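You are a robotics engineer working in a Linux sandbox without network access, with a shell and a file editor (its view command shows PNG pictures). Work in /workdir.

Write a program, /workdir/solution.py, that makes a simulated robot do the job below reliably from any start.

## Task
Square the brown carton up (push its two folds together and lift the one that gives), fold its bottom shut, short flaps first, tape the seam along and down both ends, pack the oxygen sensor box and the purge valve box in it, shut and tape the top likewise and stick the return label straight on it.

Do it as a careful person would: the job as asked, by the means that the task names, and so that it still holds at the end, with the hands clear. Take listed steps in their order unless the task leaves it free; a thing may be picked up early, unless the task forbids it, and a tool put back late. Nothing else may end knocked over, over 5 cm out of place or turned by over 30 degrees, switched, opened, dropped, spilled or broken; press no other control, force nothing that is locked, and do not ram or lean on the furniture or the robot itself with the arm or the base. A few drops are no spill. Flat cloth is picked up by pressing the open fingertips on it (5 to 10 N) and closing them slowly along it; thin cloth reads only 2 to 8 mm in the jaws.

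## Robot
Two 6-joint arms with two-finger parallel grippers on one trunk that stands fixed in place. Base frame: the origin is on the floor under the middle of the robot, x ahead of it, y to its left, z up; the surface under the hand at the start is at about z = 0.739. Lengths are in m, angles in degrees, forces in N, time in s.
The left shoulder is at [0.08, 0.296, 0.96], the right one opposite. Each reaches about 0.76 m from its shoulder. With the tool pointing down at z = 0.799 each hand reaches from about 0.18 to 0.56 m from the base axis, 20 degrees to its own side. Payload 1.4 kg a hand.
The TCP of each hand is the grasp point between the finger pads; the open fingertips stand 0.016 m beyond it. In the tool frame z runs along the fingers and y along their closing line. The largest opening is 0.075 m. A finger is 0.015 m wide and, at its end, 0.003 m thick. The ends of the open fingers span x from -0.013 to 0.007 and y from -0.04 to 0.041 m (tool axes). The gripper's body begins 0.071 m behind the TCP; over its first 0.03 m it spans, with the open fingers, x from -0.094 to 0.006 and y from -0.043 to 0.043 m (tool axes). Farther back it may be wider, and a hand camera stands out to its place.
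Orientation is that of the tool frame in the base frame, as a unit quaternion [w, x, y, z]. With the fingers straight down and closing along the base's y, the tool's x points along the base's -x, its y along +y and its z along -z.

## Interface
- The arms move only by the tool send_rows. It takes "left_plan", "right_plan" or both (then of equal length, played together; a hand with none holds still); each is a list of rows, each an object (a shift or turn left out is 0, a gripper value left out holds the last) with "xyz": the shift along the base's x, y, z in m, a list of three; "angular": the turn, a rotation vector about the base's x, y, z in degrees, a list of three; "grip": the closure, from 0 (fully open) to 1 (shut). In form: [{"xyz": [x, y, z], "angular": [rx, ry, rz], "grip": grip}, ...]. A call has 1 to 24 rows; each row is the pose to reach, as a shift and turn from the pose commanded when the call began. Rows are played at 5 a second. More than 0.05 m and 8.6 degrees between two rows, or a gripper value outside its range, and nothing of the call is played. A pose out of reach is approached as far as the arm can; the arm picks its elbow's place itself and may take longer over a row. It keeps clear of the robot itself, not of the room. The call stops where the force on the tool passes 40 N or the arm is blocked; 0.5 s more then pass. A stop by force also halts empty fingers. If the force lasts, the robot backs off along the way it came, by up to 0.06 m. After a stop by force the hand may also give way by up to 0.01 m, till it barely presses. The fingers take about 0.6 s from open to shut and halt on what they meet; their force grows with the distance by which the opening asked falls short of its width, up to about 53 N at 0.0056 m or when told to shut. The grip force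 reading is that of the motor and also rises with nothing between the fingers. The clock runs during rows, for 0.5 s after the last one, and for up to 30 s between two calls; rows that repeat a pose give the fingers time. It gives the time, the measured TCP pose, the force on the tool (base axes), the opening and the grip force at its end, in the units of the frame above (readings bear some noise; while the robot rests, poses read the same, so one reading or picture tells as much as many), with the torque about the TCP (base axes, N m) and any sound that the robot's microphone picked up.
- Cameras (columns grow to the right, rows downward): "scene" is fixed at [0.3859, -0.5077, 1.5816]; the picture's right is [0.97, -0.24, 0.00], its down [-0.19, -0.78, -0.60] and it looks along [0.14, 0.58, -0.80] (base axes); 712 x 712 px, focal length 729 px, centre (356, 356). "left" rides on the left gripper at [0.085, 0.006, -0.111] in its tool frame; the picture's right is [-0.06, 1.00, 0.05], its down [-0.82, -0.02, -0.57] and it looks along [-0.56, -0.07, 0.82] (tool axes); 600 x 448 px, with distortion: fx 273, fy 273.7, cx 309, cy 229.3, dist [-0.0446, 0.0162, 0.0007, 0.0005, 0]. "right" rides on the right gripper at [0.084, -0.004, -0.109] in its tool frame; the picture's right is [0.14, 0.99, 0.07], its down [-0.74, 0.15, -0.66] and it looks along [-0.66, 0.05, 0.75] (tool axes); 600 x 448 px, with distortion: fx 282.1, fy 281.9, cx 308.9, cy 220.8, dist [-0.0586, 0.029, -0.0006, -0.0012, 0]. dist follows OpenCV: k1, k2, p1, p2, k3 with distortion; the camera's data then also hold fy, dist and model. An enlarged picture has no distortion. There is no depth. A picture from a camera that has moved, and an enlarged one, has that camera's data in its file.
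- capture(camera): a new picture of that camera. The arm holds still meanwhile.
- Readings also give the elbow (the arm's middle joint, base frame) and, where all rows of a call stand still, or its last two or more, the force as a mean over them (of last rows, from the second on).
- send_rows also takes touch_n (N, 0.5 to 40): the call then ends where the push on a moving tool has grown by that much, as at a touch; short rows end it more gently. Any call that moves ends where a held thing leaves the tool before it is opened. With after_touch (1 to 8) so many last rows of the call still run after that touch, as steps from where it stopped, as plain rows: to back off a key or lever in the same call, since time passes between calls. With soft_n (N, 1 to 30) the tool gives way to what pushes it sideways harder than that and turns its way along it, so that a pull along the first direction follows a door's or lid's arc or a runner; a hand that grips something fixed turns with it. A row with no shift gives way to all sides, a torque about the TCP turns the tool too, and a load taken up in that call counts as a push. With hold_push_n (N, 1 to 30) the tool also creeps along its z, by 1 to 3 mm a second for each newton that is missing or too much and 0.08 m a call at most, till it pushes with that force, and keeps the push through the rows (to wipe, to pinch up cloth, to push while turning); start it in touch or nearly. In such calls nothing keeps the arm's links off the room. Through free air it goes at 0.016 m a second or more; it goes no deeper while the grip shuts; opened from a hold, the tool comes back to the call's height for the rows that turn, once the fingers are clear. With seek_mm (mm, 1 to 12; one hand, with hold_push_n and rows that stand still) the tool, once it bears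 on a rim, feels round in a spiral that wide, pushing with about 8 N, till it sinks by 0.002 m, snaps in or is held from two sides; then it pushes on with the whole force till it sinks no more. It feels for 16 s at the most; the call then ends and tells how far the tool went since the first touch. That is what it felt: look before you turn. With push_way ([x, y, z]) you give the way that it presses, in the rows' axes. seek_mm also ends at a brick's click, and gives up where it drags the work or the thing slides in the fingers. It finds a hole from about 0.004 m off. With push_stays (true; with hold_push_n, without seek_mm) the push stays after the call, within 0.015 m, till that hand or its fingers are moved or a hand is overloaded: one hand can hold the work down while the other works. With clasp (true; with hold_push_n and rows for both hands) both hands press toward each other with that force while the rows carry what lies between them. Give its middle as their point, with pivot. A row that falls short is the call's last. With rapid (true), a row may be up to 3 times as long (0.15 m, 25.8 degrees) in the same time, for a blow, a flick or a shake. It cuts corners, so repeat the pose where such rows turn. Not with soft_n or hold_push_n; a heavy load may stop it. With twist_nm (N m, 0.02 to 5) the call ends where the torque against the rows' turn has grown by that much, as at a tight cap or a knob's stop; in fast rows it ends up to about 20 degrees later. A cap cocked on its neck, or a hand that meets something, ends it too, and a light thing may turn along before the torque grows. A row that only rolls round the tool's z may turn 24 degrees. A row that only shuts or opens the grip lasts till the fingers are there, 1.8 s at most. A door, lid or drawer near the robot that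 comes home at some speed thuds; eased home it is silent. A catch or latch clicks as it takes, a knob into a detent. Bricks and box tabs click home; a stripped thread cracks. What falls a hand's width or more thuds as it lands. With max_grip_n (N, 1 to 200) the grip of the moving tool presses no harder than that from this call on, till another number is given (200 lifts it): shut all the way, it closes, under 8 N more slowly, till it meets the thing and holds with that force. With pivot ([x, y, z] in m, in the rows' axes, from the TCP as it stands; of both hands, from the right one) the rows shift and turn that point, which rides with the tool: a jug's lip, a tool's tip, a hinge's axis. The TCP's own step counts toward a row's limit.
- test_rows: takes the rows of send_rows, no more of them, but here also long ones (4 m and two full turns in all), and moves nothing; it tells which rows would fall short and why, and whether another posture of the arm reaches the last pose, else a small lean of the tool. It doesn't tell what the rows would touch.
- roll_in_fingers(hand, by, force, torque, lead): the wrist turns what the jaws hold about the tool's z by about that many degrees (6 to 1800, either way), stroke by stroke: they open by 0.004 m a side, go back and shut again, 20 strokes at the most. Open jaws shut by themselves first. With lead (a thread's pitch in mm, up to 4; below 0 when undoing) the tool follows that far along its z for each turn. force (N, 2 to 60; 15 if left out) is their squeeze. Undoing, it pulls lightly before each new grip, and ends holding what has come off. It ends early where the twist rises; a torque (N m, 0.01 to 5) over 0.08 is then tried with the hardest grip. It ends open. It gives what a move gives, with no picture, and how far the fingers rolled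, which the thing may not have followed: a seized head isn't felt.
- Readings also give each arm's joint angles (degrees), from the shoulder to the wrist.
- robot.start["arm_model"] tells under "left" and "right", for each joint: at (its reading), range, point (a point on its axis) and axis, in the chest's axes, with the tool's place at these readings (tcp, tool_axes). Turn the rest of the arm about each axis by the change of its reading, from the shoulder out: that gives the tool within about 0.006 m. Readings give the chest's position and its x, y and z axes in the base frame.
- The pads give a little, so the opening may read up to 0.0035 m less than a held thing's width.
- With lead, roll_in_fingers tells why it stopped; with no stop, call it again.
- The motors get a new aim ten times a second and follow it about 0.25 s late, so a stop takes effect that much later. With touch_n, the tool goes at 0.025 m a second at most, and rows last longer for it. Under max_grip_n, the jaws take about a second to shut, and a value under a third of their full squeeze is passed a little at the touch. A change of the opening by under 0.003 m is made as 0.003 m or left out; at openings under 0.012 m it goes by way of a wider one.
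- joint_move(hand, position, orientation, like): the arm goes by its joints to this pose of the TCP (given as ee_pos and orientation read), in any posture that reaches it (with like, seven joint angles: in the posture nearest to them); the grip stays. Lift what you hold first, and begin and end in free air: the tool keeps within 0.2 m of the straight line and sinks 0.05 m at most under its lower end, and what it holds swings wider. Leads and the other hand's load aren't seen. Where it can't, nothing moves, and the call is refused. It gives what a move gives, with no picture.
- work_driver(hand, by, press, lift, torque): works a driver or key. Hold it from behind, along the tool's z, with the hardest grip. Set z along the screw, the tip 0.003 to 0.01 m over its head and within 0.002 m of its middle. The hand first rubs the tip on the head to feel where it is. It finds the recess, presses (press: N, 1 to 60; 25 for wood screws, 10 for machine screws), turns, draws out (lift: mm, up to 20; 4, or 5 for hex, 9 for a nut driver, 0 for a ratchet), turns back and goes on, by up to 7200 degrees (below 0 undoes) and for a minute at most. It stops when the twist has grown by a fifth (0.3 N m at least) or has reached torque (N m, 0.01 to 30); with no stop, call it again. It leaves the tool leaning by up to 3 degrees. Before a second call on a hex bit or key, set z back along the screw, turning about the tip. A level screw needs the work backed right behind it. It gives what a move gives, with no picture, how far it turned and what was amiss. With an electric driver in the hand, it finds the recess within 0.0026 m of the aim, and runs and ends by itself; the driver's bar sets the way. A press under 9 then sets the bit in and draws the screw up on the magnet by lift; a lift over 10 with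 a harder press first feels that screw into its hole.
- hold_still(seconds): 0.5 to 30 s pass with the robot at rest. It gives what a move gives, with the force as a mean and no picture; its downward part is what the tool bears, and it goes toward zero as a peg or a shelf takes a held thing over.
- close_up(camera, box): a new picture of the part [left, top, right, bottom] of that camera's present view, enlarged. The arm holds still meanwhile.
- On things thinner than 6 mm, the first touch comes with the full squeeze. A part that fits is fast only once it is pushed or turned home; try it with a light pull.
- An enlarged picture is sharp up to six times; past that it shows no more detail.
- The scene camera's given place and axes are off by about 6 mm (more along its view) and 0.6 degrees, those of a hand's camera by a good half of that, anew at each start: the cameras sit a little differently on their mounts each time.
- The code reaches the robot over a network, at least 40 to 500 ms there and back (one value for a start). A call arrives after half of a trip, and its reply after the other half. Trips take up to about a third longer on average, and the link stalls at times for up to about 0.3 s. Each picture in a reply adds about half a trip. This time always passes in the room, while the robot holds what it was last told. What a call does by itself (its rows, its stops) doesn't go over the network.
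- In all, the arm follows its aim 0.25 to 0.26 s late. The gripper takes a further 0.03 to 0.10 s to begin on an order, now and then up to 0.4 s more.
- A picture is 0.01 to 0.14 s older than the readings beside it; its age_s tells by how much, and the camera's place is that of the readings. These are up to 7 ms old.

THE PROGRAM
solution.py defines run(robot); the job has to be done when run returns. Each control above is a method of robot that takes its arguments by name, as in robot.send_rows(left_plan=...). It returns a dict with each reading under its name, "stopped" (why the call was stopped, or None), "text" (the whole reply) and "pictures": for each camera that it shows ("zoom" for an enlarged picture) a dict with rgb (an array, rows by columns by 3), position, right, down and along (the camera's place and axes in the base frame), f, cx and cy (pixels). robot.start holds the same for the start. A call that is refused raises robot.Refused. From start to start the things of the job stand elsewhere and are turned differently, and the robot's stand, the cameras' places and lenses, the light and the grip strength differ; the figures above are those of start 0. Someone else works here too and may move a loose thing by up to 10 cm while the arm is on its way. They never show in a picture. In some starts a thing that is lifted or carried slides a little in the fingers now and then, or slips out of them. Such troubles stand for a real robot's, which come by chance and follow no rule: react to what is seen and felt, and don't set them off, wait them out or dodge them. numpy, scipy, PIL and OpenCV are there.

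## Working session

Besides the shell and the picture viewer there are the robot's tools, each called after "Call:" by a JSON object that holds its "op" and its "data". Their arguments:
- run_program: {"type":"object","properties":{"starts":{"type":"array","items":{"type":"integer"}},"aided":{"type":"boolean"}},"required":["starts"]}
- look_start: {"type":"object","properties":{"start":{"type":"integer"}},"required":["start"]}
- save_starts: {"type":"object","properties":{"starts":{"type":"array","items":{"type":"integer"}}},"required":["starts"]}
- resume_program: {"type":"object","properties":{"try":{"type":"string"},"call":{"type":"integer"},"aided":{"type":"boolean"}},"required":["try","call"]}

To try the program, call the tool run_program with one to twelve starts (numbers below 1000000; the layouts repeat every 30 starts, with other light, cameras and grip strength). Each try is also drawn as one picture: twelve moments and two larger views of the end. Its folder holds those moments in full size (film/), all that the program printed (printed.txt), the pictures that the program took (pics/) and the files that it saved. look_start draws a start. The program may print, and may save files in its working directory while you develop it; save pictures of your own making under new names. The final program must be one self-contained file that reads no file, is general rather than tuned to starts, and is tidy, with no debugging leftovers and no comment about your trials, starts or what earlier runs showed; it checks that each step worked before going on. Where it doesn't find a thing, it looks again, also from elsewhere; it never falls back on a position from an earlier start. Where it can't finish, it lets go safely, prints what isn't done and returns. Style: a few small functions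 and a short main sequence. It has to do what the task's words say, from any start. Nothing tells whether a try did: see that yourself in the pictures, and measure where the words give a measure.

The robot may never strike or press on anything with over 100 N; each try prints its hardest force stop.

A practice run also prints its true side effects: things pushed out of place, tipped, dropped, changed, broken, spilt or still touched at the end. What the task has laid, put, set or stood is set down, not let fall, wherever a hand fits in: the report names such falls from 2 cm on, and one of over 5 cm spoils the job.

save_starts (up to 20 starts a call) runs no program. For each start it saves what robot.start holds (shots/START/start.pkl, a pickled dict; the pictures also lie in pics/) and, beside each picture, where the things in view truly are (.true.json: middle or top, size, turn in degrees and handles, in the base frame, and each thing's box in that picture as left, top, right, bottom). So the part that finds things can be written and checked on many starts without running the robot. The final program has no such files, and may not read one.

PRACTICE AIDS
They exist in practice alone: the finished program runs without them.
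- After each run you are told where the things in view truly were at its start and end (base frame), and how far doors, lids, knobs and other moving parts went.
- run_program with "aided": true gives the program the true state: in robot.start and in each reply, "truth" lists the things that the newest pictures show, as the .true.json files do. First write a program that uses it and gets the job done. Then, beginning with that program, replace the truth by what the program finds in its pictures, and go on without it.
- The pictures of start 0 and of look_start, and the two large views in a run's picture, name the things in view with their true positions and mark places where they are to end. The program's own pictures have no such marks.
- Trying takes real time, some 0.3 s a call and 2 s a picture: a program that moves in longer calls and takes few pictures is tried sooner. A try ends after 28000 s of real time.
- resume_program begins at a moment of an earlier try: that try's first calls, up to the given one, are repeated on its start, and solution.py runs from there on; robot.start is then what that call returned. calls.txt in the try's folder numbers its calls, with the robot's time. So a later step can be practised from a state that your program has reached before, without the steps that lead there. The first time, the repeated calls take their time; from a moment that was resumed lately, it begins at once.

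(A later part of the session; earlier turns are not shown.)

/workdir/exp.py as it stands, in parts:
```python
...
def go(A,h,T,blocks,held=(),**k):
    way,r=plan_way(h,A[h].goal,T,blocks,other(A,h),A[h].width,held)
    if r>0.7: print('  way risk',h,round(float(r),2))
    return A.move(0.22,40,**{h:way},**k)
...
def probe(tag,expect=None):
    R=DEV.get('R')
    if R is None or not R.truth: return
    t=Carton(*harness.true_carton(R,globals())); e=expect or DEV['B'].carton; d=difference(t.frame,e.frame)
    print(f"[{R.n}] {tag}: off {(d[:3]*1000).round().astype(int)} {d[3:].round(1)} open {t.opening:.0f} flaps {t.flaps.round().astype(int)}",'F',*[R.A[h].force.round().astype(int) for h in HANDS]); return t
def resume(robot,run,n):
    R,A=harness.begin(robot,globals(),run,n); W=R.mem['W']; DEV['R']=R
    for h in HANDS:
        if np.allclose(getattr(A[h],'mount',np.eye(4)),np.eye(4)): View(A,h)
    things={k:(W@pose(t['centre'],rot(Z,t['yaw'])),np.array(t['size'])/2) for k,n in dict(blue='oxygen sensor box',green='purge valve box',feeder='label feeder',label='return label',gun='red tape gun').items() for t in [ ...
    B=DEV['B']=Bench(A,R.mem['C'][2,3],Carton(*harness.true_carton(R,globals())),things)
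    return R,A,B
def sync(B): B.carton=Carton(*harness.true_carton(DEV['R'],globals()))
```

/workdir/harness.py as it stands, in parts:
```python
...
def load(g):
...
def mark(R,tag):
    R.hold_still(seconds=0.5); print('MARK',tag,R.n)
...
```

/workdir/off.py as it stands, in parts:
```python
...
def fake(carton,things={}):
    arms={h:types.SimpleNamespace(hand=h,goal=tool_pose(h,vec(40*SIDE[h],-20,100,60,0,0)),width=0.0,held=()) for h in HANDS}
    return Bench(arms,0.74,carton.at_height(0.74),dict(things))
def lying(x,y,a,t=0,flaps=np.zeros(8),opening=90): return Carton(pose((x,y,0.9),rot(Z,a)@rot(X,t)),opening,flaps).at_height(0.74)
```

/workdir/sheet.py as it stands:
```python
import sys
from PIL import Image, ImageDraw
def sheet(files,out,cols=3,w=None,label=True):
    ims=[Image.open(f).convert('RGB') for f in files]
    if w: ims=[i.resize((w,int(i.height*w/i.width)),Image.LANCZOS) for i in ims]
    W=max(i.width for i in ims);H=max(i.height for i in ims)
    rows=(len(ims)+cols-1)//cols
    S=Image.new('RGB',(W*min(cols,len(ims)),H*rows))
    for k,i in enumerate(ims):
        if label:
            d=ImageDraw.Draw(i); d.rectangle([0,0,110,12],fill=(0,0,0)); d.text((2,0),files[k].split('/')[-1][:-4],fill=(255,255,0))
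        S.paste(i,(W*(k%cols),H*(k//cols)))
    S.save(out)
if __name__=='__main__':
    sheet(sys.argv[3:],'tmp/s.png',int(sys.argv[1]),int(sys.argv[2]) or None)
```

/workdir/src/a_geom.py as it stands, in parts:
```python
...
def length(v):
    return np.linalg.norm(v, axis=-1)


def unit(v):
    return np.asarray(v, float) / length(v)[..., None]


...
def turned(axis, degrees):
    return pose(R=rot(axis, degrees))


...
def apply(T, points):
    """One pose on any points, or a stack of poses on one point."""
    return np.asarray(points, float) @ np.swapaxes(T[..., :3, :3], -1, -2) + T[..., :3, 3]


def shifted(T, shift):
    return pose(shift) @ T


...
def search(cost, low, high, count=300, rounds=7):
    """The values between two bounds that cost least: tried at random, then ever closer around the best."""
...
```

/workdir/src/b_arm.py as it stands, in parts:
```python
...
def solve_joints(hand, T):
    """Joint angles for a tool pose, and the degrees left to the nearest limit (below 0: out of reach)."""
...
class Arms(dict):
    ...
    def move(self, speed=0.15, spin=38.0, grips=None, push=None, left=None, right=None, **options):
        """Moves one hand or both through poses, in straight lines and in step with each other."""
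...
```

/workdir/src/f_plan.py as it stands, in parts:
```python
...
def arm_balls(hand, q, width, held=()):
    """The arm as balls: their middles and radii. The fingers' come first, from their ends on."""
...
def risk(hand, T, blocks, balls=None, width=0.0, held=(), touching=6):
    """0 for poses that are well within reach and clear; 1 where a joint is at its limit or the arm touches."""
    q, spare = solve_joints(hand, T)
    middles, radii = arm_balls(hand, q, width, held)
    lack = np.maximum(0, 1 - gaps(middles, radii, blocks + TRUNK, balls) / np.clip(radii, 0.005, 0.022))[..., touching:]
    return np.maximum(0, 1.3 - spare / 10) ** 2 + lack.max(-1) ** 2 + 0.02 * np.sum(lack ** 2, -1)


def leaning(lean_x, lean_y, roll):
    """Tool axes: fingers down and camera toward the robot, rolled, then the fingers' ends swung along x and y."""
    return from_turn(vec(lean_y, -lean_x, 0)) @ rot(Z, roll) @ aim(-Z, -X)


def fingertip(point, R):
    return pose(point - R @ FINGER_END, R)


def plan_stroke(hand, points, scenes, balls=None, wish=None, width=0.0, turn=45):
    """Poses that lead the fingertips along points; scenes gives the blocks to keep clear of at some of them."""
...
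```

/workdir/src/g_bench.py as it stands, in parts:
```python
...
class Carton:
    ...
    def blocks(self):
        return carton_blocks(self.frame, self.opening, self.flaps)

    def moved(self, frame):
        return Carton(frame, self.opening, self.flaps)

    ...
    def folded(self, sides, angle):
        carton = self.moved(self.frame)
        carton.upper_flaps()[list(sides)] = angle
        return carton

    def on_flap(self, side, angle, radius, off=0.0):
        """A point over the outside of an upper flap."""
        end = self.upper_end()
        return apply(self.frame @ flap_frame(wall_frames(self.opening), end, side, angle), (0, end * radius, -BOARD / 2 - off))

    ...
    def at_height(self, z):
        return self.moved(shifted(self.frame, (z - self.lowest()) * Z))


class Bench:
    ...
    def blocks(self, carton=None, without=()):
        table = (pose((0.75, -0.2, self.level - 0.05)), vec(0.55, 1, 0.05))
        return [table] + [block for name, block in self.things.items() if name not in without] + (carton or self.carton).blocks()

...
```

```bash
cd /workdir && cat src/f_plan.py src/g_bench.py src/h_turn.py exp.py harness.py off.py; cat solution.py
```

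```text
# ------------------------------------------------------------------ planning

FINGER_BALLS = ((0, 0.011, 0.003), (0.001, -0.001, 0.005), (-0.013, -0.001, 0.005), (0, -0.015, 0.006), (-0.013, -0.015, 0.006),
                (-0.026, -0.015, 0.006), (-0.002, -0.03, 0.009), (-0.021, -0.03, 0.009), (-0.04, -0.03, 0.009),
                (-0.006, -0.05, 0.014), (-0.035, -0.05, 0.014), (-0.064, -0.05, 0.014))
LINK_BALLS = {6: [(x, y, -0.074, 0.02) for x in (-0.012, -0.044, -0.076) for y in (-0.029, 0, 0.029)]
              + [(-0.044, 0, z, 0.033) for z in (-0.11, -0.14, -0.172)]
              + [(x, 0, -0.122, 0.01) for x in (0, 0.02, 0.04, 0.06)] + [(0.088, 0, -0.119, 0.022)],
              3: [(0.074, 0, 0.07, 0.038), (0.03, 0, 0.05, 0.035), (0, 0, 0, 0.045)],
              2: [(x, 0, 0.06, 0.04) for x in (0.06, 0.11, 0.16, 0.2)] + [(0, 0, 0, 0.055)],
              1: [(0, 0, z, 0.05) for z in (0.12, 0.2)]}
TRUNK = [(pose((0, 0, 0.88)), vec(0.15, 0.42, 0.04)), (pose((0, 0, 0.45)), vec(0.08, 0.08, 0.45))]


def arm_balls(hand, q, width, held=()):
    """The arm as balls: their middles and radii. The fingers' come first, from their ends on."""
    frames = link_frames(hand, q)
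    fingers = [(x, side * (width / 2 + 0.8 * r), z, r) for x, z, r in FINGER_BALLS for side in (-1, 1)]
    groups = [(6, fingers)] + list(LINK_BALLS.items()) + [(6, held)] * (len(held) > 0)
    middles = [np.array(balls)[:, :3] @ np.swapaxes(frames[link][..., :3, :3], -1, -2) + frames[link][..., None, :3, 3]
               for link, balls in groups]
    return np.concatenate(middles, axis=-2), np.concatenate([np.array(balls)[:, 3] for _, balls in groups])


def gaps(middles, radii, blocks, balls=None):
    """How far each ball is from the nearest of the blocks and of the other balls."""
    points = middles.reshape(-1, 3).T.astype(np.float32)
    nearest = np.ones(points.shape[1], np.float32)
    for T, half in blocks:
        back = inv(T).astype(np.float32)
        out = abs(back[:3, :3] @ points + back[:3, 3:]) - half.astype(np.float32)[:, None]
        nearest = np.minimum(nearest, np.sqrt(np.sum(np.maximum(out, 0) ** 2, 0)) + np.minimum(out.max(0), 0))
    if balls is not None:
        others, sizes = (a[balls[1] > 0.008].astype(np.float32) for a in balls)
        squares = np.sum(others ** 2, 1)[:, None] - 2 * others @ points + np.sum(points ** 2, 0)
        nearest = np.minimum(nearest, np.min(np.sqrt(abs(squares)) - sizes[:, None], 0))
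    return nearest.reshape(middles.shape[:-1]) - radii


def risk(hand, T, blocks, balls=None, width=0.0, held=(), touching=6):
    """0 for poses that are well within reach and clear; 1 where a joint is at its limit or the arm touches."""
    q, spare = solve_joints(hand, T)
    middles, radii = arm_balls(hand, q, width, held)
    lack = np.maximum(0, 1 - gaps(middles, radii, blocks + TRUNK, balls) / np.clip(radii, 0.005, 0.022))[..., touching:]
    return np.maximum(0, 1.3 - spare / 10) ** 2 + lack.max(-1) ** 2 + 0.02 * np.sum(lack ** 2, -1)


def leaning(lean_x, lean_y, roll):
    """Tool axes: fingers down and camera toward the robot, rolled, then the fingers' ends swung along x and y."""
    return from_turn(vec(lean_y, -lean_x, 0)) @ rot(Z, roll) @ aim(-Z, -X)


def fingertip(point, R):
    return pose(point - R @ FINGER_END, R)


def plan_stroke(hand, points, scenes, balls=None, wish=None, width=0.0, turn=45):
    """Poses that lead the fingertips along points; scenes gives the blocks to keep clear of at some of them."""
    shares = np.linspace(-1, 1, len(points))

    def poses(x, k):
        return fingertip(points[k], leaning(*(x[..., :3] + shares[k] * x[..., 3:]).T))

    def cost(x):
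        stops = {k: poses(x, k) for k in scenes}
        return sum(risk(hand, T, scenes[k], balls, width) + (wish(T, k) if wish else 0) for k, T in stops.items()) \
            + np.sum((x[:, 3:] / 150) ** 2, 1)

    x, worst = search(cost, (-40, -100, -170, -turn, -turn, -turn), (100, 100, 170, turn, turn, turn))
    return [poses(x, k) for k in range(len(points))], worst


def plan_way(hand, start, goal, blocks, balls, width, held=()):
    """Joint postures that lead through free air from one pose to another."""
    a, b = solve_joints(hand, start)[0], solve_joints(hand, goal)[0]
    shares = np.linspace(0, 1, int(np.clip(abs(b - a).max() / 5, 10, 24)))[1:-1, None]

    def way(x):
        return a + shares * (b - a) + np.sin(np.pi * shares) * x[..., None, :6] + np.sin(2 * np.pi * shares) * x[..., None, 6:]

    def cost(x):
        T = tool_pose(hand, way(x))
        ends = np.broadcast_to([start[:3, 3], goal[:3, 3]], (len(x), 2, 3))
        strides = length(np.diff(np.concatenate([ends[:, :1], T[..., :3, 3], ends[:, 1:]], 1), axis=1))
        return risk(hand, T, blocks, balls, width, held, 0).max(1) + np.sum((x / 120) ** 2, 1) + 20 * np.sum(strides ** 2, 1) / 10

    x = np.zeros(12)
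    if risk(hand, tool_pose(hand, way(x)), blocks, balls, width, held, 0).max() > 0.25:
        bound = vec(40, 45, 45, 45, 45, 45, 15, 18, 18, 20, 20, 20)
        x = search(cost, -bound, bound, 120)[0]
    T = tool_pose(hand, way(x))
    return list(T) + [goal], risk(hand, T, blocks, balls, width, held, 0).max()


# ------------------------------------------------- what is known of the work

class Carton:
    def __init__(self, frame, opening=2.0, flaps=np.zeros(8)):
        self.frame, self.opening, self.flaps = frame, opening, np.array(flaps, float)

    def blocks(self):
        return carton_blocks(self.frame, self.opening, self.flaps)

    def moved(self, frame):
        return Carton(frame, self.opening, self.flaps)

    def upper_end(self):
        return TOP if self.frame[2, 1] > 0 else BOTTOM

    def face(self):
        """The middle of the upper end when it is shut: x along the seam, z up."""
        return self.frame @ turned(X, -90 * self.upper_end()) @ pose((DEEP + BOARD) / 2 * Z)

    def upper_flaps(self):
        return self.flaps[4:] if self.upper_end() == TOP else self.flaps[:4]

    def folded(self, sides, angle):
        carton = self.moved(self.frame)
        carton.upper_flaps()[list(sides)] = angle
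        return carton

    def on_flap(self, side, angle, radius, off=0.0):
        """A point over the outside of an upper flap."""
        end = self.upper_end()
        return apply(self.frame @ flap_frame(wall_frames(self.opening), end, side, angle), (0, end * radius, -BOARD / 2 - off))

    def lowest(self):
        return min(T[2, 3] - abs(T[2, :3]) @ half for T, half in self.blocks())

    def at_height(self, z):
        return self.moved(shifted(self.frame, (z - self.lowest()) * Z))


class Bench:
    """The table with the things on it, and the arms' ways between them."""

    def __init__(self, arms, level, carton, things):
        self.arms, self.level, self.carton, self.things = arms, level, carton, things

    def blocks(self, carton=None, without=()):
        table = (pose((0.75, -0.2, self.level - 0.05)), vec(0.55, 1, 0.05))
        return [table] + [block for name, block in self.things.items() if name not in without] + (carton or self.carton).blocks()

    def balls(self, hand, T=None):
        arm = self.arms[hand]
        return arm_balls(hand, solve_joints(hand, arm.goal if T is None else T)[0], arm.width, arm.held)

    def go(self, hand, T, closure=None):
        arm = self.arms[hand]
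        way, worst = plan_way(hand, arm.goal, T, self.blocks(), self.balls(OTHER[hand]), arm.width, arm.held)
        note("way", hand, worst, 0.6)
        self.arms.move(0.22, 40, None if closure is None else {hand: closure}, **{hand: way})

    def look(self, hand, point, side, distance=0.36):
        """Takes a view of a point, from that side of it as far as the arm can."""
        mount, blocks, other = self.arms[hand].mount, self.blocks(), self.balls(OTHER[hand])
        blocks = [(T, half + 0.02) for T, half in blocks]

        def cost(q):
            T = tool_pose(hand, q)
            sight = point - (T @ mount)[:, :3, 3]
            return risk(hand, T, blocks, other, 0.0, self.arms[hand].held, 0) + 30 * (length(sight) - distance) ** 2 \
                + 8 * (1 - np.sum((T @ mount)[:, :3, :3] @ unit((0, -0.3, 1)) * unit(sight), 1)) + (1 + unit(sight) @ unit(side))

        self.go(hand, tool_pose(hand, search(cost, (-80, -40, 30, -60, -75, -105), (80, 70, 150, 80, 75, 105))[0]))
        return View(self.arms, hand)


# -------------------------------------------------------- turning the carton

CLASP_FORCE = 7.0


def plan_clasp(bench, stages, hand):
    """Poses that keep the fingertips on the middle of an end wall and turn with it."""
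    def poses(x, carton):
        return carton.frame @ turned(Y, -90 * SIDE[hand]) @ fingertip((LONG / 2 + BOARD) * Z, leaning(*x.T))

    def cost(x):
        return sum(risk(hand, poses(x, carton), blocks) for carton, blocks in scenes) + (length(x[:, :2]) / 90) ** 2

    scenes = [(carton, bench.blocks(carton)) for carton in stages[::2]]
    x, worst = search(cost, (-50, -50, -180), (50, 50, 180))
    note("clasp %s" % x.round(), hand, worst)
    return [poses(x, carton) for carton in stages]


def carry_carton(bench, goal):
    """Clasps the carton by its end walls, lifts it and sets it down in another frame."""
    arms, carton = bench.arms, bench.carton
    stages = [carton] + [carton.moved(blend(carton.frame, goal, share)).at_height(bench.level + 0.025)
                         for share in np.linspace(0, 1, 7)] + [carton.moved(goal).at_height(bench.level - 0.002)]
    paths = {hand: plan_clasp(bench, stages, hand) for hand in HANDS}

    def apart(k, gap):
        return {hand: shifted(paths[hand][k], -SIDE[hand] * gap * stages[k].frame[:3, 0]) for hand in HANDS}

    def squeeze(k):
        return {hand: SIDE[hand] * CLASP_FORCE * stages[k].frame[:3, 0] for hand in HANDS}

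    for hand, T in apart(0, 0.02).items():
        bench.go(hand, T, 1)
    arms.move(0.05, **apart(0, 0))
    arms.move(push=squeeze(0), **{hand: [path[0]] * 2 for hand, path in paths.items()})
    probe("clasped")
    for k in range(1, len(stages)):
        arms.move(0.07, 28, push=squeeze(k), **apart(k, 0))
        probe("turned", stages[k])
        if length(np.subtract(*(apply(arm.at(), FINGER_END) for arm in arms.values()))) < LONG - 0.008:
            break
    arms.move(**{hand: [path[k]] * 2 for hand, path in paths.items()})
    arms.move(0.06, **apart(k, 0.03))
    bench.carton = stages[k].at_height(bench.level)
    return k


def turn_stages(bench, goal):
    carton = bench.carton
    return [carton] + [carton.moved(blend(carton.frame, goal, share)).at_height(bench.level + 0.025)
                       for share in np.linspace(0, 1, 7)] + [carton.moved(goal).at_height(bench.level)]


def plan_pinch(bench, stages, hand):
    """Poses that hold the back wall's bottom flap by its edge."""
    def poses(x, carton):
        flap = carton.frame @ flap_frame(wall_frames(carton.opening), BOTTOM, BACK, carton.flaps[BACK])
        return flap @ fingertip(vec(x[..., 0], 0.026 - FLAP, 0), rot(Z, x[..., 1]) @ aim(Y, X) @ rot(Z, 180 * (x[..., 2] > 0)))

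    def cost(x):
        return sum(risk(hand, poses(x, carton), blocks, None, 0.04) for carton, blocks in scenes) \
            + (x[:, 0] / 0.08) ** 2 + (x[:, 1] / 150) ** 2

    scenes = [(carton, bench.blocks(carton)) for carton in stages[::2]]
    x, worst = search(cost, (-0.05, -70, -1), (0.05, 70, 1))
    note("pinch %s" % x.round(3), hand, worst)
    return worst, hand, [poses(x, carton) for carton in stages]


def stand_on_top(bench, goal):
    arms, stages = bench.arms, turn_stages(bench, goal)
    _, hand, path = min(plan_pinch(bench, stages, hand) for hand in HANDS)
    bench.go(hand, shifted(path[0], -0.05 * stages[0].frame[:3, 1]), 0.45)
    arms.move(0.08, **{hand: path[0]})
    print(arms.grip(hand, 1))
    for k in range(1, 9):
        arms.move(0.08, 30, **{hand: path[k]})
        probe("turned", stages[k])
    arms.grip(hand, 0.45)
    arms.move(**{hand: shifted(path[-1], 0.05 * Z)})
    bench.carton = stages[-1]
# helpers for experiments; exec'd into solution globals
import time,pickle
from harness import state,mark
def tip(p,R): return pose(vec(*p)-R@FINGER_END,R)
def other(A,h): o=A[OTHER[h]]; return arm_balls(o.hand,solve_joints(o.hand,o.goal)[0],o.width)
def fat(blocks,d=0.008): return [(T,h+d) for T,h in blocks]
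def go(A,h,T,blocks,held=(),**k):
    way,r=plan_way(h,A[h].goal,T,blocks,other(A,h),A[h].width,held)
    if r>0.7: print('  way risk',h,round(float(r),2))
    return A.move(0.22,40,**{h:way},**k)
ROLLER=vec(0.1425,-0.051,0)
def gun_at(p,forward,raise_):
    f=unit(forward); Rg=np.column_stack([f,Z,np.cross(f,Z)])@rot(Z,-raise_)
    return pose(p,Rg)@pose(-ROLLER)
def look_from(A,h,cam,P,env,M):
    def T(x): return pose(cam,leaning(*x.T))@pose(-M[:3,3])
    x,c=search(lambda x:risk(h,T(x),env,other(A,h),touching=0)+8*(1-((T(x)@M)[:,:3,:3]@unit([0,-0.42,1]))@unit(P-cam)),(-60,-120,-170),(120,120,170))
    if c>0.5: print('  look cost',c)
    go(A,h,T(x),env)
def zoom(R,A,h,P,half=70):
    v=View(A,h); p=np.clip(v.pixels(P),half,(600-half,448-half)); return R.close_up(camera=h,box=[int(a) for a in (p[0]-half,p[1]-half*.75,p[0]+half,p[1]+half*.75)])
DEV={}
def note(what,hand,value,least=0.0):
    if value>=least: print(f'  {what} {hand} {value:.2f}')
def cdiff(a,b):
    d=difference(a.frame,b.frame); return f"d {(d[:3]*1000).round()} {d[3:].round(1)} open {a.opening-b.opening:.1f} flaps {(a.flaps-b.flaps).round()}"
def probe(tag,expect=None):
    R=DEV.get('R')
    if R is None or not R.truth: return
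    t=Carton(*harness.true_carton(R,globals())); e=expect or DEV['B'].carton; d=difference(t.frame,e.frame)
    print(f"[{R.n}] {tag}: off {(d[:3]*1000).round().astype(int)} {d[3:].round(1)} open {t.opening:.0f} flaps {t.flaps.round().astype(int)}",'F',*[R.A[h].force.round().astype(int) for h in HANDS]); return t
def resume(robot,run,n):
    R,A=harness.begin(robot,globals(),run,n); W=R.mem['W']; DEV['R']=R
    for h in HANDS:
        if np.allclose(getattr(A[h],'mount',np.eye(4)),np.eye(4)): View(A,h)
    things={k:(W@pose(t['centre'],rot(Z,t['yaw'])),np.array(t['size'])/2) for k,n in dict(blue='oxygen sensor box',green='purge valve box',feeder='label feeder',label='return label',gun='red tape gun').items() for t in [R.truth.get(n)] if t}
    B=DEV['B']=Bench(A,R.mem['C'][2,3],Carton(*harness.true_carton(R,globals())),things)
    return R,A,B
def sync(B): B.carton=Carton(*harness.true_carton(DEV['R'],globals()))
"""development harness: logs calls, lets experiments resume."""
import os,sys,glob,pickle,time,json,numpy as np
np.set_printoptions(precision=3,suppress=True,linewidth=160)
def load(g):
    for f in sorted(glob.glob('/workdir/src/*.py')): exec(compile(open(f).read(),f,'exec'),g)
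    wr=g['within_reach']
    def within_reach(hand,T):
        U=wr(hand,T)
        if U is not T:
            d=np.linalg.norm(U[:3,3]-T[:3,3]); a=np.linalg.norm(g['turn_of'](U[:3,:3]@T[:3,:3].T))
            if (d>0.003 or a>8) and g.get('_last')!=(hand,LOG[0].n): g['_last']=(hand,LOG[0].n); print(f'  clamp {hand} {d*1000:.0f}mm {a:.0f}deg',g['solve_joints'](hand,T)[0].round())
        return U
    g['within_reach']=within_reach
LOG=[None]
class Log:
    def __init__(s,robot,n0=0):
        s.r=robot; s.start=robot.start; s.Refused=robot.Refused; s.n=n0; s.f=open('log.pkl','ab'); s.truth={}; s.t0=time.time()
        s.note(robot.start); s.hook=None; s.mem={}; s.A=None; LOG[0]=s
    def note(s,r):
        t=r.get('truth') if isinstance(r,dict) else None
        if t:
            s.fresh={x['name']:x for x in (t['things'] if isinstance(t,dict) else t)}
            s.truth.update(s.fresh)
    def __getattr__(s,name):
        fn=getattr(s.r,name)
        def call(**k):
            t=time.time(); r=fn(**k); s.n+=1; s.note(r)
            pickle.dump(dict(n=s.n,arms={h:dict(a.__dict__) for h,a in s.A.items()} if s.A else None,mem=s.mem,name=name,args=k,dt=time.time()-t,reply={a:b for a,b in r.items() if a!='pictures'},pics=list(r.get('pictures',{}))),s.f); s.f.flush()
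            if r.get('stopped'): print(f'[{s.n}] STOPPED',r['stopped'][:150])
            for key in r:
                if 'reach' in key or 'clear' in key: print(f'[{s.n}]',key,r[key])
            if s.hook: s.hook(name,r)
            return r
        return call
def readlog(run):
    d=run if str(run).startswith('/') else '/workdir/runs/'+run if isinstance(run,str) else glob.glob(f'/workdir/runs/{int(run):03d}_*')[0]
    out=[]
    with open(d+'/log.pkl','rb') as f:
        while True:
            try: out.append(pickle.load(f))
            except EOFError: return out
def state(R,tag='',cam='scene'):
    if cam: R.capture(camera=cam)
    T=R.fresh; c=T.get('brown carton',{})
    w=[(180-T['brown carton back wall']['now']) if 'back' in n else T[n]['now'] for n in T if n.endswith('wall')]
    f=lambda e:' '.join(f"{n[0].upper()}{T['brown carton %s %s flap'%(n,e)]['now']:.0f}" if 'brown carton %s %s flap'%(n,e) in T else n[0]+'?' for n in ('left','right','front','back'))
    print(f'[{R.n}] {tag}: c',c.get('centre'),'yaw',c.get('yaw'),'tilt',c.get('tilt'),'wall',w[:1],'bot',f('bottom'),'top',f('top'))
def save(R,**k): pickle.dump(k,open(f'state_{R.n}.pkl','wb'))
def restore(run,n):
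    return pickle.load(open(glob.glob(f'/workdir/runs/{int(run):03d}_*')[0]+f'/state_{n}.pkl','rb'))

def begin(robot,g,run=None,n=0):
    R=Log(robot,n)
    if run:
        L=[l for l in readlog(run) if l['n']<=n]
        assert L[-1]['n']==n
        for l in L: R.note(l['reply']); pickle.dump(l,R.f)
        R.note(robot.start)
        if 'left_ee_pos' not in R.start: R.start=[l['reply'] for l in L if 'left_ee_pos' in l['reply']][-1]
    A=g['Arms'](R); R.A=A
    if run:
        for h in A:
            A[h].__dict__.update(L[-1]['arms'][h]); A[h].note(R.start)
        R.mem=L[-1]['mem']
    return R,A
def mark(R,tag):
    R.hold_still(seconds=0.5); print('MARK',tag,R.n)
def calibrated(R,A,g):
    import dev
    views=g['look_around'](A); cal=g['Calibration'](A,views); c=R.truth['brown carton']
    C=cal.level_on(g['pose']([*c['centre'][:2],c['foot_top_z'][0]],g['rot']([0,0,1],c['yaw'])))
    R.mem['C']=C; R.mem['W']=C@g['inv'](g['pose']([*c['centre'][:2],c['foot_top_z'][0]],g['rot']([0,0,1],true_yaw(R))))
    dev.saveviews(views,R.truth); mark(R,'calibrated'); return C
def true_yaw(R):
    T=R.truth; d=np.subtract(T['brown carton back wall']['pivot'],T['brown carton']['centre']); return np.degrees(np.arctan2(d[1],d[0]))
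SIDES=('front','right','back','left')
def true_carton(R,g,cam='scene'):
    """pose (in the program's frame), opening and flaps from the truth"""
    if cam: R.capture(camera=cam)
    T=R.truth; F=R.fresh
    w=[(180-F[n]['now']) if 'back' in n else F[n]['now'] for n in F if n.endswith('wall')]; th=w[0] if w else T['brown carton right wall']['now']
    fl=np.array([T.get(f'brown carton {s} {e} flap',{}).get('now',0) for e in ('bottom','top') for s in SIDES])
    B=g['carton_blocks'](np.eye(4),th,fl); a=[];b=[]
    for k,s in enumerate(SIDES):
        for j,n in enumerate((f'brown carton {s} wall' if k else 'brown carton',f'brown carton {s} bottom flap',f'brown carton {s} top flap')):
            if n in F: a.append(B[3*k+j][0][:3,3]); b.append(F[n]['centre'])
    a,b=np.array(a),np.array(b); Rm=g['Rotation'].align_vectors(b-b.mean(0),a-a.mean(0))[0].as_matrix()
    return R.mem['W']@g['pose'](b.mean(0)-Rm@a.mean(0),Rm),th,fl
def true_blocks(R,g,skip=()):
    W=R.mem['W']; z=R.mem['C'][2,3]; pose,rot,vec=g['pose'],g['rot'],g['vec']
    B=[(pose((0.75,-0.2,z-0.05)),vec(0.5,1,0.05))]
    for n in ('oxygen sensor box','purge valve box','label feeder','return label','red tape gun'):
        if n in R.truth and n not in skip: t=R.truth[n]; B.append((W@pose(t['centre'],rot([0,0,1],t['yaw'])),np.array(t['size'])/2))
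    return B
import sys,types; sys.path.insert(0,'/workdir')
import harness,dev; harness.load(globals()); exec(open('/workdir/exp.py').read())
def note(*a): pass
def fake(carton,things={}):
    arms={h:types.SimpleNamespace(hand=h,goal=tool_pose(h,vec(40*SIDE[h],-20,100,60,0,0)),width=0.0,held=()) for h in HANDS}
    return Bench(arms,0.74,carton.at_height(0.74),dict(things))
def lying(x,y,a,t=0,flaps=np.zeros(8),opening=90): return Carton(pose((x,y,0.9),rot(Z,a)@rot(X,t)),opening,flaps).at_height(0.74)
import sys; sys.path.insert(0,'/workdir')
import harness,dev; harness.load(globals()); exec(open('/workdir/exp.py').read())
def run(robot):
    R,A,B=resume(robot,'019_start0',74)
    A.move(left=shifted(A['left'].goal,(-0.03,0,0.02)),right=shifted(A['right'].goal,(0,0,0.1))); sync(B)
    c=B.carton; F=c.frame
    GL=fingertip(vec(-0.1235,0,0.026),aim((0.87,0.46,-0.18),(-0.44,0.84,-0.32))); RR=aim((0.24,0.71,-0.66),np.cross((0.13,0.65,0.75),(0.24,0.71,-0.66)))
    def P(F,gap=0,b=0): return dict(left=shifted(F@GL,-gap*F[:3,0]),right=fingertip(apply(F,(0.1235+gap,0,0.026)),rot(F[:3,0],-b)@RR))
    for h,T in P(F,0.02).items(): B.go(h,T,0.2 if h=='left' else 1)
    sq={h:SIDE[h]*7*F[:3,0] for h in HANDS}
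    A.move(0.05,**P(F)); A.move(push=sq,**P(F))
    for a in (0,16,20,23,26,30,40,50,60,75,90):
        G=c.moved(shifted(F,(0,-0.1-a*0.0008,0))@turned(X,-a)).at_height(B.level+0.002).frame; A.move(0.07,20,push=sq,**P(G)); t=probe(a,c.moved(G))
        if length(t.frame[:3,3]-G[:3,3])>0.03: print(A.reply['text'][:100],set(A.reply)); return
    A.move(**P(G)); A.move(**P(G,0.03)); probe('down',c.moved(G)); mark(R,'standing')
```

View /workdir/start0/pics/000_scene.png

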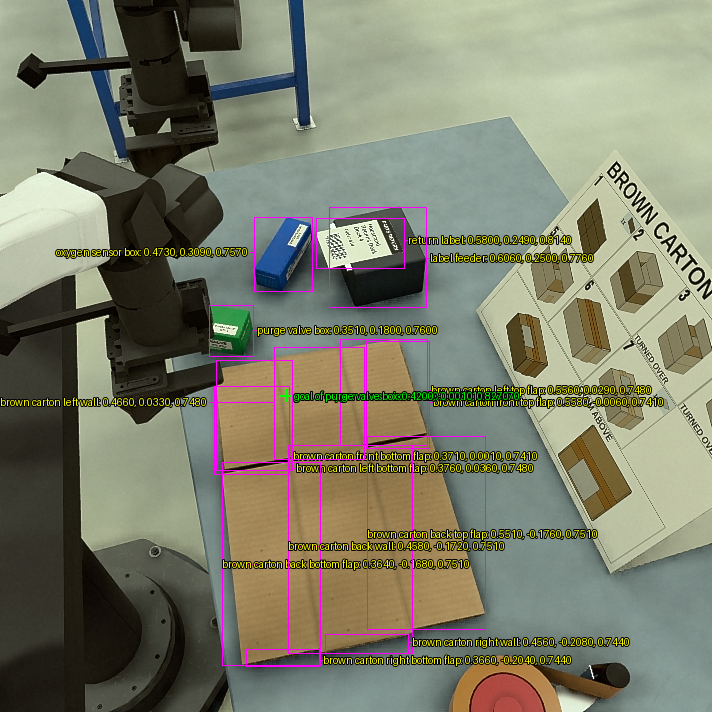

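```bash
cd /workdir && ls runs runs/039_start0 runs/039_start0/pics | head -100; ls tmp; cat runs/039_start0/printed.txt; cat dev.py; cat v.sh
```

```text
runs:
002_start7
003_start18
004_start18
005_start0
006_start0
007_start0
008_start12
009_start12
010_start16
011_start16
012_start16
013_start16
014_start16
015_start0
015_start16
016_start0
016_start16
016_start7
017_start0
018_start0
019_start0
020_start0
021_start0
022_start0
023_start0
024_start0
025_start0
026_start0
027_start0
028_start0
029_start0
030_start0
031_start0
032_start0
033_start0
034_start0
035_start0
036_start0
037_start0
038_start0
039_start0

runs/039_start0:
calls.txt
film
film.png
log.pkl
pics
printed.txt
solution.py

runs/039_start0/pics:
095_scene.json
095_scene.png
096_left.json
096_left.png
097_right.json
097_right.png
098_scene.json
098_scene.png
100_scene.json
100_scene.png
108_scene.json
108_scene.png
110_scene.json
110_scene.png
112_scene.json
112_scene.png
114_scene.json
114_scene.png
116_scene.json
116_scene.png
ba.py
ba2.py
ba3.py
ba4.py
ba_0.pkl
ba_16.pkl
design.py
fric.py
h_turn_bak.py
lay.py
m1.py
s.png
sheet0.png
sheet12.png
sheet18.png
sheet6.png
sysid.py
t.py
[86] 0: off [-1 -2 -2] [0.3 0.5 0.1] open 90 flaps [ 1 -1 -1  1  0  0 -1 10] F [-1  8  2] [-4 -6  0]
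[88] 16: off [  2  -1 -20] [ -9.1 -15.8   3.5] open 79 flaps [ 1 -1 -1  1  1  0 -1 10] F [ 1  6 -2] [-3 -5 -3]
[90] 20: off [ -1  10 -24] [-13.1 -19.3   7.5] open 57 flaps [ 1 -1 -1  1  0  0 -1 10] F [ 0  3 -1] [ 0 -3 -2]
[92] 23: off [ -3  15 -25] [-15.6 -22.1   8.9] open 51 flaps [ 1 -1 -1  1  0  0 -1 10] F [ 0  3 -2] [-2 -2 -1]
[94] 26: off [ -4  17 -29] [-16.2 -25.1   9.7] open 50 flaps [ 1 -1 -1  1  0  0 -1 10] F [-1  2 -2] [-1 -2  0]
t: 163.4
left_ee_pos: [0.4727, 0.0214, 0.9211]
left_orientation: [0.564, 0.721, 0.356, -0.187]
left_ {'t', 'chest position', 'right_wrist_force', 'right_grip_width', 'text', 'truth', 'pictures', 'right_elbow', 'left_wrist_torque', 'left_ee_pos', "left joints allow a turn about the tool's z of", 'right_orientation', 'left_wrist_force', 'right_ee_pos', 'right_joint angles', 'left_grasp_force', 'right_wrist_torque', 'left_orientation', "right joints allow a turn about the tool's z of", 'chest axes', 'left_grip_width', 'right_grasp_force', 'left_joint angles', 'left_elbow', 'stopped'}
import json,pickle,numpy as np,cv2
def truth(s):
    T={}
    for c in ['scene','right','left']:
        for t in json.load(open(f'/workdir/shots/{s}/pics/000_{c}.true.json'))['things']: T[t['name']]=t
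    return T
def start(s): return pickle.load(open(f'/workdir/shots/{s}/start.pkl','rb'))
def loadpic(path):
    p=json.load(open(path[:-4]+'.json'))
    p={k:(np.array(v) if isinstance(v,list) else v) for k,v in p.items()}
    p['rgb']=cv2.imread(path)[:,:,::-1].copy()
    return p
def project(p,P):
    d=np.asarray(P,float)-p['position']
    z=d@p['along']; z=np.where(z>1e-3,z,np.nan)
    x=d@p['right']/z; y=d@p['down']/z
    if 'dist' in p:
        k1,k2,p1,p2,k3=p['dist']; r=x*x+y*y; g=1+k1*r+k2*r*r+k3*r**3
        x,y=x*g+2*p1*x*y+p2*(r+2*x*x),y*g+p1*(r+2*y*y)+2*p2*x*y
    return np.stack([p['cx']+p['f']*x,p['cy']+p.get('fy',p['f'])*y],-1)
def topview(p,z,x0=0.0,x1=1.0,y0=-0.9,y1=0.6,res=0.003):
    X,Y=np.meshgrid(np.arange(x1,x0,-res),np.arange(y1,y0,-res),indexing='ij')
    uv=np.nan_to_num(project(p,np.stack([X,Y,np.full_like(X,z)],-1)),nan=-9).astype(np.float32)-0.5
    return cv2.remap(p['rgb'],uv[...,0],uv[...,1],cv2.INTER_LINEAR)
def views(run,g,name='views.pkl'):
    vs,T=pickle.load(open(f'/workdir/runs/{run}/{name}','rb')); out=[]
    for d in vs:
        v=g['View'].__new__(g['View']); v.__dict__.update(d); out.append(v); v.maps={}
        v.tones=np.log(cv2.GaussianBlur(v.rgb,(0,0),0.7).astype(np.float32)+60)
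        if 'hidden' not in d:
            import types; v.widths=dict(left=0,right=0); v.hidden=g['robot_mask'](v,{h:types.SimpleNamespace(zero=np.zeros(6)) for h in ('left','right')})
    return out,T
def tile(ims,cols,path='/workdir/tmp/s.png',w=None):
    if w: ims=[cv2.resize(i,(w,int(i.shape[0]*w/i.shape[1])),interpolation=cv2.INTER_AREA) for i in ims]
    H=max(i.shape[0] for i in ims); W=max(i.shape[1] for i in ims); S=np.zeros((H*((len(ims)+cols-1)//cols),W*min(cols,len(ims)),3),np.uint8)
    for k,i in enumerate(ims): S[H*(k//cols):H*(k//cols)+i.shape[0],W*(k%cols):W*(k%cols)+i.shape[1]]=i if i.ndim==3 else i[...,None]
    cv2.imwrite(path,S[:,:,::-1])
def line(im,px,col=(0,255,0),closed=False):
    px=np.asarray(px); 
    if closed: px=np.r_[px,px[:1]]
    for a,b in zip(px,px[1:]):
        if abs(np.r_[a,b]).max()<5000: cv2.line(im,tuple((a*16).astype(int)),tuple((b*16).astype(int)),col,1,cv2.LINE_AA,4)

def saveviews(vs,T,name='views.pkl'): pickle.dump(([{k:x for k,x in v.__dict__.items() if k not in('tones','maps')} for v in vs],T),open(name,'wb'))
def overlay(g,v,blocks,colour='brown',reach=4,spacing=0.008):
    im=v.rgb.copy(); im[v.hidden>0]=im[v.hidden>0]//2+np.array([0,0,50],np.uint8)
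    index,local,at,way,found=g['find_edges'](v,blocks,colour,reach,spacing)
    if len(index):
        px=v.pixels(g['on_blocks'](blocks,index,local))
        for p,a,f in zip(px,at,found): cv2.circle(im,tuple((p*16).astype(int)),20,(0,255,0) if f and np.linalg.norm(p-a)<2 else (255,0,0),-1,cv2.LINE_AA,4)
    return im
#!/bin/bash
# v.sh cols width [pattern]: contact sheet of the newest run's pictures
d=$(ls -d runs/*/ | tail -1)
python3 sheet.py $1 $2 $(ls $d/pics/*.png | grep -v /000_ | grep -E "${3:-.}")
```

```bash
cd /workdir && cat > solution.py <<'E'
import sys; sys.path.insert(0,'/workdir')
import harness,dev; harness.load(globals()); exec(open('/workdir/exp.py').read())
def run(robot):
    R,A,B=resume(robot,'019_start0',74)
    A.move(left=shifted(A['left'].goal,(-0.03,0,0.02)),right=shifted(A['right'].goal,(0,0,0.1))); sync(B)
    c=B.carton; F=c.frame; pin=vec(0,-0.038,0.0)
    def stage(a): return c.moved(shifted(F,(-0.04*a/90,-0.15*a/90,0))@turned(X,-a)).at_height(B.level)
    st=[stage(a) for a in (0,15,30,45,60)]; st.append(stage(90).at_height(B.level+0.03)); st.append(stage(90))
    Rs={}
    for h in HANDS:
        pt=lambda s: apply(s.frame,pin-SIDE[h]*0.1235*X)
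        def cost(x):
            Rm=leaning(*x.T); n=SIDE[h]*F[:3,0]
            return sum(risk(h,fingertip(pt(s),Rm),B.blocks(s)) for s in st[::3]+[st[5]])+(1-Rm[:,:,2]@n)
        x,cst=search(cost,(-40,-100,-170),(100,100,170)); Rs[h]=leaning(*x); print(h,x.round(),cst,Rs[h].T@(SIDE[h]*F[:3,0]))
    def P(s,gap=0): return {h:fingertip(apply(s.frame,pin-SIDE[h]*(0.1235+0.003+gap)*X),Rs[h]) for h in HANDS}
    for h,T in P(st[0],0.02).items(): B.go(h,T,1)
    sq={h:SIDE[h]*4*F[:3,0] for h in HANDS}
    A.move(0.05,**P(st[0])); A.move(push=sq,**P(st[0])); probe('clasp',st[0])
    for s in st[1:]:
        A.move(0.07,20,push=sq,**P(s)); t=probe('t',s)
        if length(t.frame[:3,3]-s.frame[:3,3])>0.06: return
    A.move(**P(s)); A.move(**P(s,0.03)); probe('down',s); mark(R,'standing')
E
```

```text
(no output)
```

Call:
{"op": "resume_program", "data": {"try": "019_start0", "call": 74, "aided": true}}

```text
start 0: the program ran to its end; ended at 171 s after 27 calls; force stops 0; side effects: none; picture: runs/040_start0/film.png
truly, at the start (base frame, m): brown carton middle [0.465, -0.003, 0.741], turned -92.0 degrees; oxygen sensor box middle [0.473, 0.309, 0.757], turned 55.0 degrees; brown carton inside top [0.42, -0.001, 0.827], turned -92.0 degrees; purge valve box middle [0.351, 0.18, 0.76], turned -25.0 degrees; return label middle [0.58, 0.249, 0.814], turned -88.0 degrees; brown carton front bottom flap middle [0.371, 0.001, 0.741], turned to 0.0 degrees (shut 90.0, open 0.0); brown carton left bottom flap middle [0.376, 0.036, 0.748], turned to 0.0 degrees (shut 90.0, open 0.0); brown carton back bottom flap middle [0.364, -0.168, 0.751], turned to 0.0 degrees (shut 90.0, open 0.0); brown carton right bottom flap middle [0.366, -0.204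, 0.744], turned to -0.0 degrees (shut 90.0, open 0.0); brown carton left wall middle [0.466, 0.033, 0.748], turned to 2.0 degrees (shut 90.0, open 0.0); brown carton back wall middle [0.458, -0.172, 0.751], turned to 178.0 degrees (shut 90.0, open 0.0); brown carton right wall middle [0.456, -0.208, 0.744], turned to 2.0 degrees (shut 90.0, open 0.0); brown carton left top flap middle [0.556, 0.029, 0.748], turned to 0.0 degrees (shut 90.0, open 0.0); brown carton front top flap middle [0.558, -0.006, 0.741], turned to 0.0 degrees (shut 90.0, open 0.0); brown carton back top flap middle [0.551, -0.176, 0.751], turned to 0.0 degrees (shut 90.0, open 0.0); label feeder middle [0.606, 0.25, 0.776], turned -88.0 degrees
truly, at the end (base frame, m): brown carton middle [0.346, -0.115, 0.875], turned -99.0 degrees; oxygen sensor box middle [0.473, 0.309, 0.757], turned 55.0 degrees; brown carton inside top [0.432, -0.128, 0.92], turned -99.0 degrees; purge valve box middle [0.357, 0.227, 0.76], turned -2.0 degrees; return label middle [0.58, 0.249, 0.814], turned -88.0 degrees; brown carton right bottom flap middle [0.414, -0.248, 0.965], turned to -1.3 degrees (shut 90.0, open 0.0); brown carton left wall middle [0.451, -0.006, 0.875], turned to 90.6 degrees (shut 90.0, open 0.0); brown carton right wall middle [0.415, -0.247, 0.875], turned to 90.6 degrees (shut 90.0, open 0.0); brown carton left bottom flap middle [0.45, -0.007, 0.965], turned to 1.3 degrees (shut 90.0, open 0.0); brown carton left top flap middle [0.45, -0.009, 0.786], turned to 3.1 degrees (shut 90.0, open 0.0); brown carton right top flap middle [0.414, -0.247, 0.786], turned to -0.0 degrees (shut 90.0, open 0.0); brown carton front bottom flap middle [0.347, -0.115, 0.969], turned to 0.7 degrees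 (shut 90.0, open 0.0); brown carton back wall middle [0.518, -0.139, 0.875], turned to 89.4 degrees (shut 90.0, open 0.0); brown carton back bottom flap middle [0.519, -0.139, 0.969], turned to -1.2 degrees (shut 90.0, open 0.0); brown carton front top flap middle [0.347, -0.115, 0.782], turned to 1.2 degrees (shut 90.0, open 0.0); brown carton back top flap middle [0.519, -0.139, 0.782], turned to -0.7 degrees (shut 90.0, open 0.0)
truly, parts that move: brown carton front bottom flap turns from 90 (shut) to 0 (open) degrees: 0 at the start, 0 to 0.7 on the way, 0.7 at the end; brown carton left bottom flap turns from 90 (shut) to 0 (open) degrees: 0 at the start, 0 to 1.3 on the way, 1.3 at the end; brown carton back bottom flap turns from 90 (shut) to 0 (open) degrees: 0 at the start, -1.2 to 0 on the way, -1.2 at the end; brown carton right bottom flap turns from 90 (shut) to 0 (open) degrees: -0 at the start, -1.3 to -0 on the way, -1.3 at the end; brown carton left wall turns from 90 (shut) to 0 (open) degrees: 2 at the start, 2 to 91.2 on the way, 90.6 at the end; brown carton back wall turns from 90 (shut) to 0 (open) degrees: 178 at the start, 88.2 to 178 on the way, 89.4 at the end; brown carton right wall turns from 90 (shut) to 0 (open) degrees: 2 at the start, 2 to 91.8 on the way, 90.6 at the end; brown carton left top flap turns from 90 (shut) to 0 (open) degrees: 0 at the start, 0 to 3.1 on the way, 3.1 at the end
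left [ -2. -76. -43.] 0.0331609030345901 [-0.107 -0.23   0.967]
right [16. 74. 53.] 0.03526482304474472 [-0.166  0.201  0.965]
[85] clasp: off [0 0 0] [-0.  -0.1  0.1] open 92 flaps [ 1 -1 -1  1  0  0 -1 10] F [ 2  4 -1] [ 1 -3  2]
[87] t: off [-2 -1 -1] [-0.1 -0.3  0.1] open 91 flaps [ 1 -1 -1  1  0  0 -1 10] F [2 2 0] [-1 -1 -2]
[89] t: off [-3 -1  0] [ 0.3  0.  -0.2] open 91 flaps [ 1 -1 -1  1  0  0 -1 10] F [ 4  4 -1] [ 0  0 -2]
[91] t: off [-5  0  1] [ 0.5  0.7 -0.4] open 91 flaps [ 1 -1 -1  1  0  0 -1 10] F [-1  2  0] [-1 -1 -2]
[93] t: off [-20   2   0] [ 2.7 22.  -1.5] open 91 flaps [ 1 -1 -1  1  0  0 -1  3] F [ 4  3 -2] [ 1 -2  0]
[95] t: off [-1  0  6] [-0.8 -9.  -0.9] open 91 flaps [ 1 -1 -1  1  0  0 -1  3] F [-4  4  0] [-3  2 -1]
[97] t: off [-2  0  8] [-0.2 -6.2 -1.3] open 91 flaps [ 1 -1 -1  1  2  0 -1  3] F [0 3 1] [ 1 -3  0]
[100] down: off [ 3 -1 -1] [ 0.1 -0.  -1.7] open 91 flaps [ 1 -1 -1  1  1  0 -1  3] F [2 0 1] [-3  2  0]
MARK standing 101
```

```bash
cd /workdir && cat > src/i_flaps.py <<'E'


# --------------------------------------------------------- folding the flaps

PUSH_RADIUS = 0.066


def plan_fold(bench, sides, angles):
    """For each hand the flap of the pair that it folds and its poses at these angles."""
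    carton, plans = bench.carton, []
    scenes = {k: bench.blocks(carton.folded(sides, max(angles[k], 0))) for k in range(0, len(angles), 2)}
    for order in (sides, sides[::-1]):
        strokes = {hand: plan_stroke(hand, [carton.on_flap(side, a, PUSH_RADIUS, 0.003) for a in angles], scenes,
                                     wish=keeping_to(hand, carton, side))
                   for hand, side in zip(HANDS, order)}
        plans.append((sum(cost for _, cost in strokes.values()), order, {hand: path for hand, (path, _) in strokes.items()}))
    cost, order, paths = min(plans)
    note("fold", order, cost)
    return dict(zip(HANDS, order)), paths


def keeping_to(hand, carton, side):
    """A cost for poses in which the hand reaches over the middle of the carton, to where the other one works."""
    middle = carton.frame[:3, 3]
    outward = unit((carton.on_flap(side, 0, 0) - middle) * (1, 1, 0))

    def cost(T, _):
        middles, radii = arm_balls(hand, solve_joints(hand, T)[0], 0.0)
        return np.maximum(0, 1 - np.min(((middles - middle) @ outward - radii)[..., :44], -1) / 0.012) ** 2
    return cost
E
cat > tmp/t.py <<'E'
exec(open('/workdir/off.py').read())
def note(*a): print(*a)
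for x,y,a in ((0.43,-0.13,-99),(0.43,-0.13,-60),(0.4,-0.1,-45),(0.4,-0.1,-130)):
    B=fake(lying(x,y,a,-90)); print(x,y,a)
    for sides,ang in (((LEFT,RIGHT),np.linspace(-15,155,11)),((FRONT,BACK),np.linspace(-15,90,7))):
        t=time.time(); o,P=plan_fold(B,sides,ang); print(round(time.time()-t,1),[solve_joints(h,P[h][k])[0].round() for h in HANDS for k in (0,-1)])
        B.carton=B.carton.folded(sides,80)
E
python3 tmp/t.py
```

```text
0.43 -0.13 -99
fold (3, 1) 0.568347018621159
0.7 [array([-17.,  18., 119., -31.,  65.,  18.]), array([-43.,  52.,  51.,  64.,   7.,  53.]), array([-24.,   4., 118.,  49., -75., -96.]), array([ 14.,  19., 104.,  48., -10., -66.])]
fold (0, 2) 1.8920011541482702
0.5 [array([-66.,  17.,  91.,  30., -32., -36.]), array([-57.,  30.,  86.,  18., -26., -28.]), array([  8.,  39.,  52.,  65., -34., -33.]), array([  7.,  42.,  64.,  81., -53., -71.])]
0.43 -0.13 -60
fold (3, 1) 4.303897067751158
0.7 [array([-52.,  -9., 146., -34., -15.,  -0.]), array([-43.,  42.,  69.,  52.,  17.,  18.]), array([ -7.,  26.,  75.,  58., -37., -18.]), array([  9.,  36.,  78.,  61., -20., -66.])]
fold (2, 0) 0.011063609928064317
0.4 [array([-23.,  51.,  52.,  26.,  65.,  14.]), array([-35.,  50.,  52.,  43.,  41.,   2.]), array([  6., -38., 146.,  17., -39., -49.]), array([ 14., -10., 146., -14., -31., -43.])]
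0.4 -0.1 -45
fold (3, 1) 3.9123591062830587
0.7 [array([-39., -18., 155., -35.,  26.,  -5.]), array([-54.,  30.,  90.,  42., -11., -10.]), array([ -2.,  39.,  55.,  76., -46., -36.]), array([ 16.,  37.,  78.,  63., -18., -71.])]
fold (2, 0) 0.0019688300291180543
0.4 [array([-30.,  35.,  60.,  51.,  27.,  19.]), array([-37.,  35.,  75.,  36.,  30.,  -0.]), array([  5., -29., 135.,  35., -44., -58.]), array([ 17.,  -9., 137.,   5., -35., -46.])]
0.4 -0.1 -130
fold (3, 1) 4.532345244038475
0.7 [array([-20.,  30.,  77.,  33.,  43.,   5.]), array([-39.,  44.,  68.,  46.,   8.,  30.]), array([-10., -46., 153.,  16., -41.,  23.]), array([ 25.,   4., 123.,  35.,  -6., -23.])]
fold (0, 2) 0.00024681522737259693
0.4 [array([-63.,   4., 105.,  36., -36., -60.]), array([-58.,  23.,  95.,  24., -33., -55.]), array([  1.,  28.,  74.,  60., -49., -34.]), array([ 11.,  17., 101.,  40., -45., -22.])]
```

```bash
cd /workdir && cat >> src/i_flaps.py <<'E'


def flap_push(carton, side, angle):
    torque = (0.45, 0.3)[side % 2] * (angle > 0)
    return torque / PUSH_RADIUS * unit(carton.on_flap(side, angle, PUSH_RADIUS) - carton.on_flap(side, angle, PUSH_RADIUS, 0.01))


def fold_pair(bench, sides, angles):
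    arms, carton = bench.arms, bench.carton
    flaps, paths = plan_fold(bench, sides, angles)
    for hand, path in paths.items():
        bench.go(hand, path[0], 1)
    for k in range(1, len(angles)):
        arms.move(0.06, push={hand: flap_push(carton, side, angles[k]) for hand, side in flaps.items()},
                  **{hand: path[k] for hand, path in paths.items()})
        if k % 2 == 0: probe("fold %.0f" % angles[k])
    return paths
E
cat > solution.py <<'E'
import sys; sys.path.insert(0,'/workdir')
import harness,dev; harness.load(globals()); exec(open('/workdir/exp.py').read())
def run(robot):
    R,A,B=resume(robot,'040_start0',101)
    P=fold_pair(B,(LEFT,RIGHT),np.linspace(-15,125,9))
    A.move(**{h:P[h][6] for h in HANDS}); probe('back')
    A.move(**{h:P[h][4] for h in HANDS}); probe('back')
    A.move(**{h:P[h][5:] for h in HANDS}); probe('again'); R.hold_still(seconds=20)
    A.move(**{h:P[h][7:3:-1] for h in HANDS}); probe('back')
    A.move(**{h:shifted(A[h].goal,(0,SIDE[h]*0.1,0.03)) for h in HANDS}); sync(B); mark(R,'short')
    P=fold_pair(B,(FRONT,BACK),np.linspace(-15,90,7)); mark(R,'long')
E
```

```text
(no output)
```

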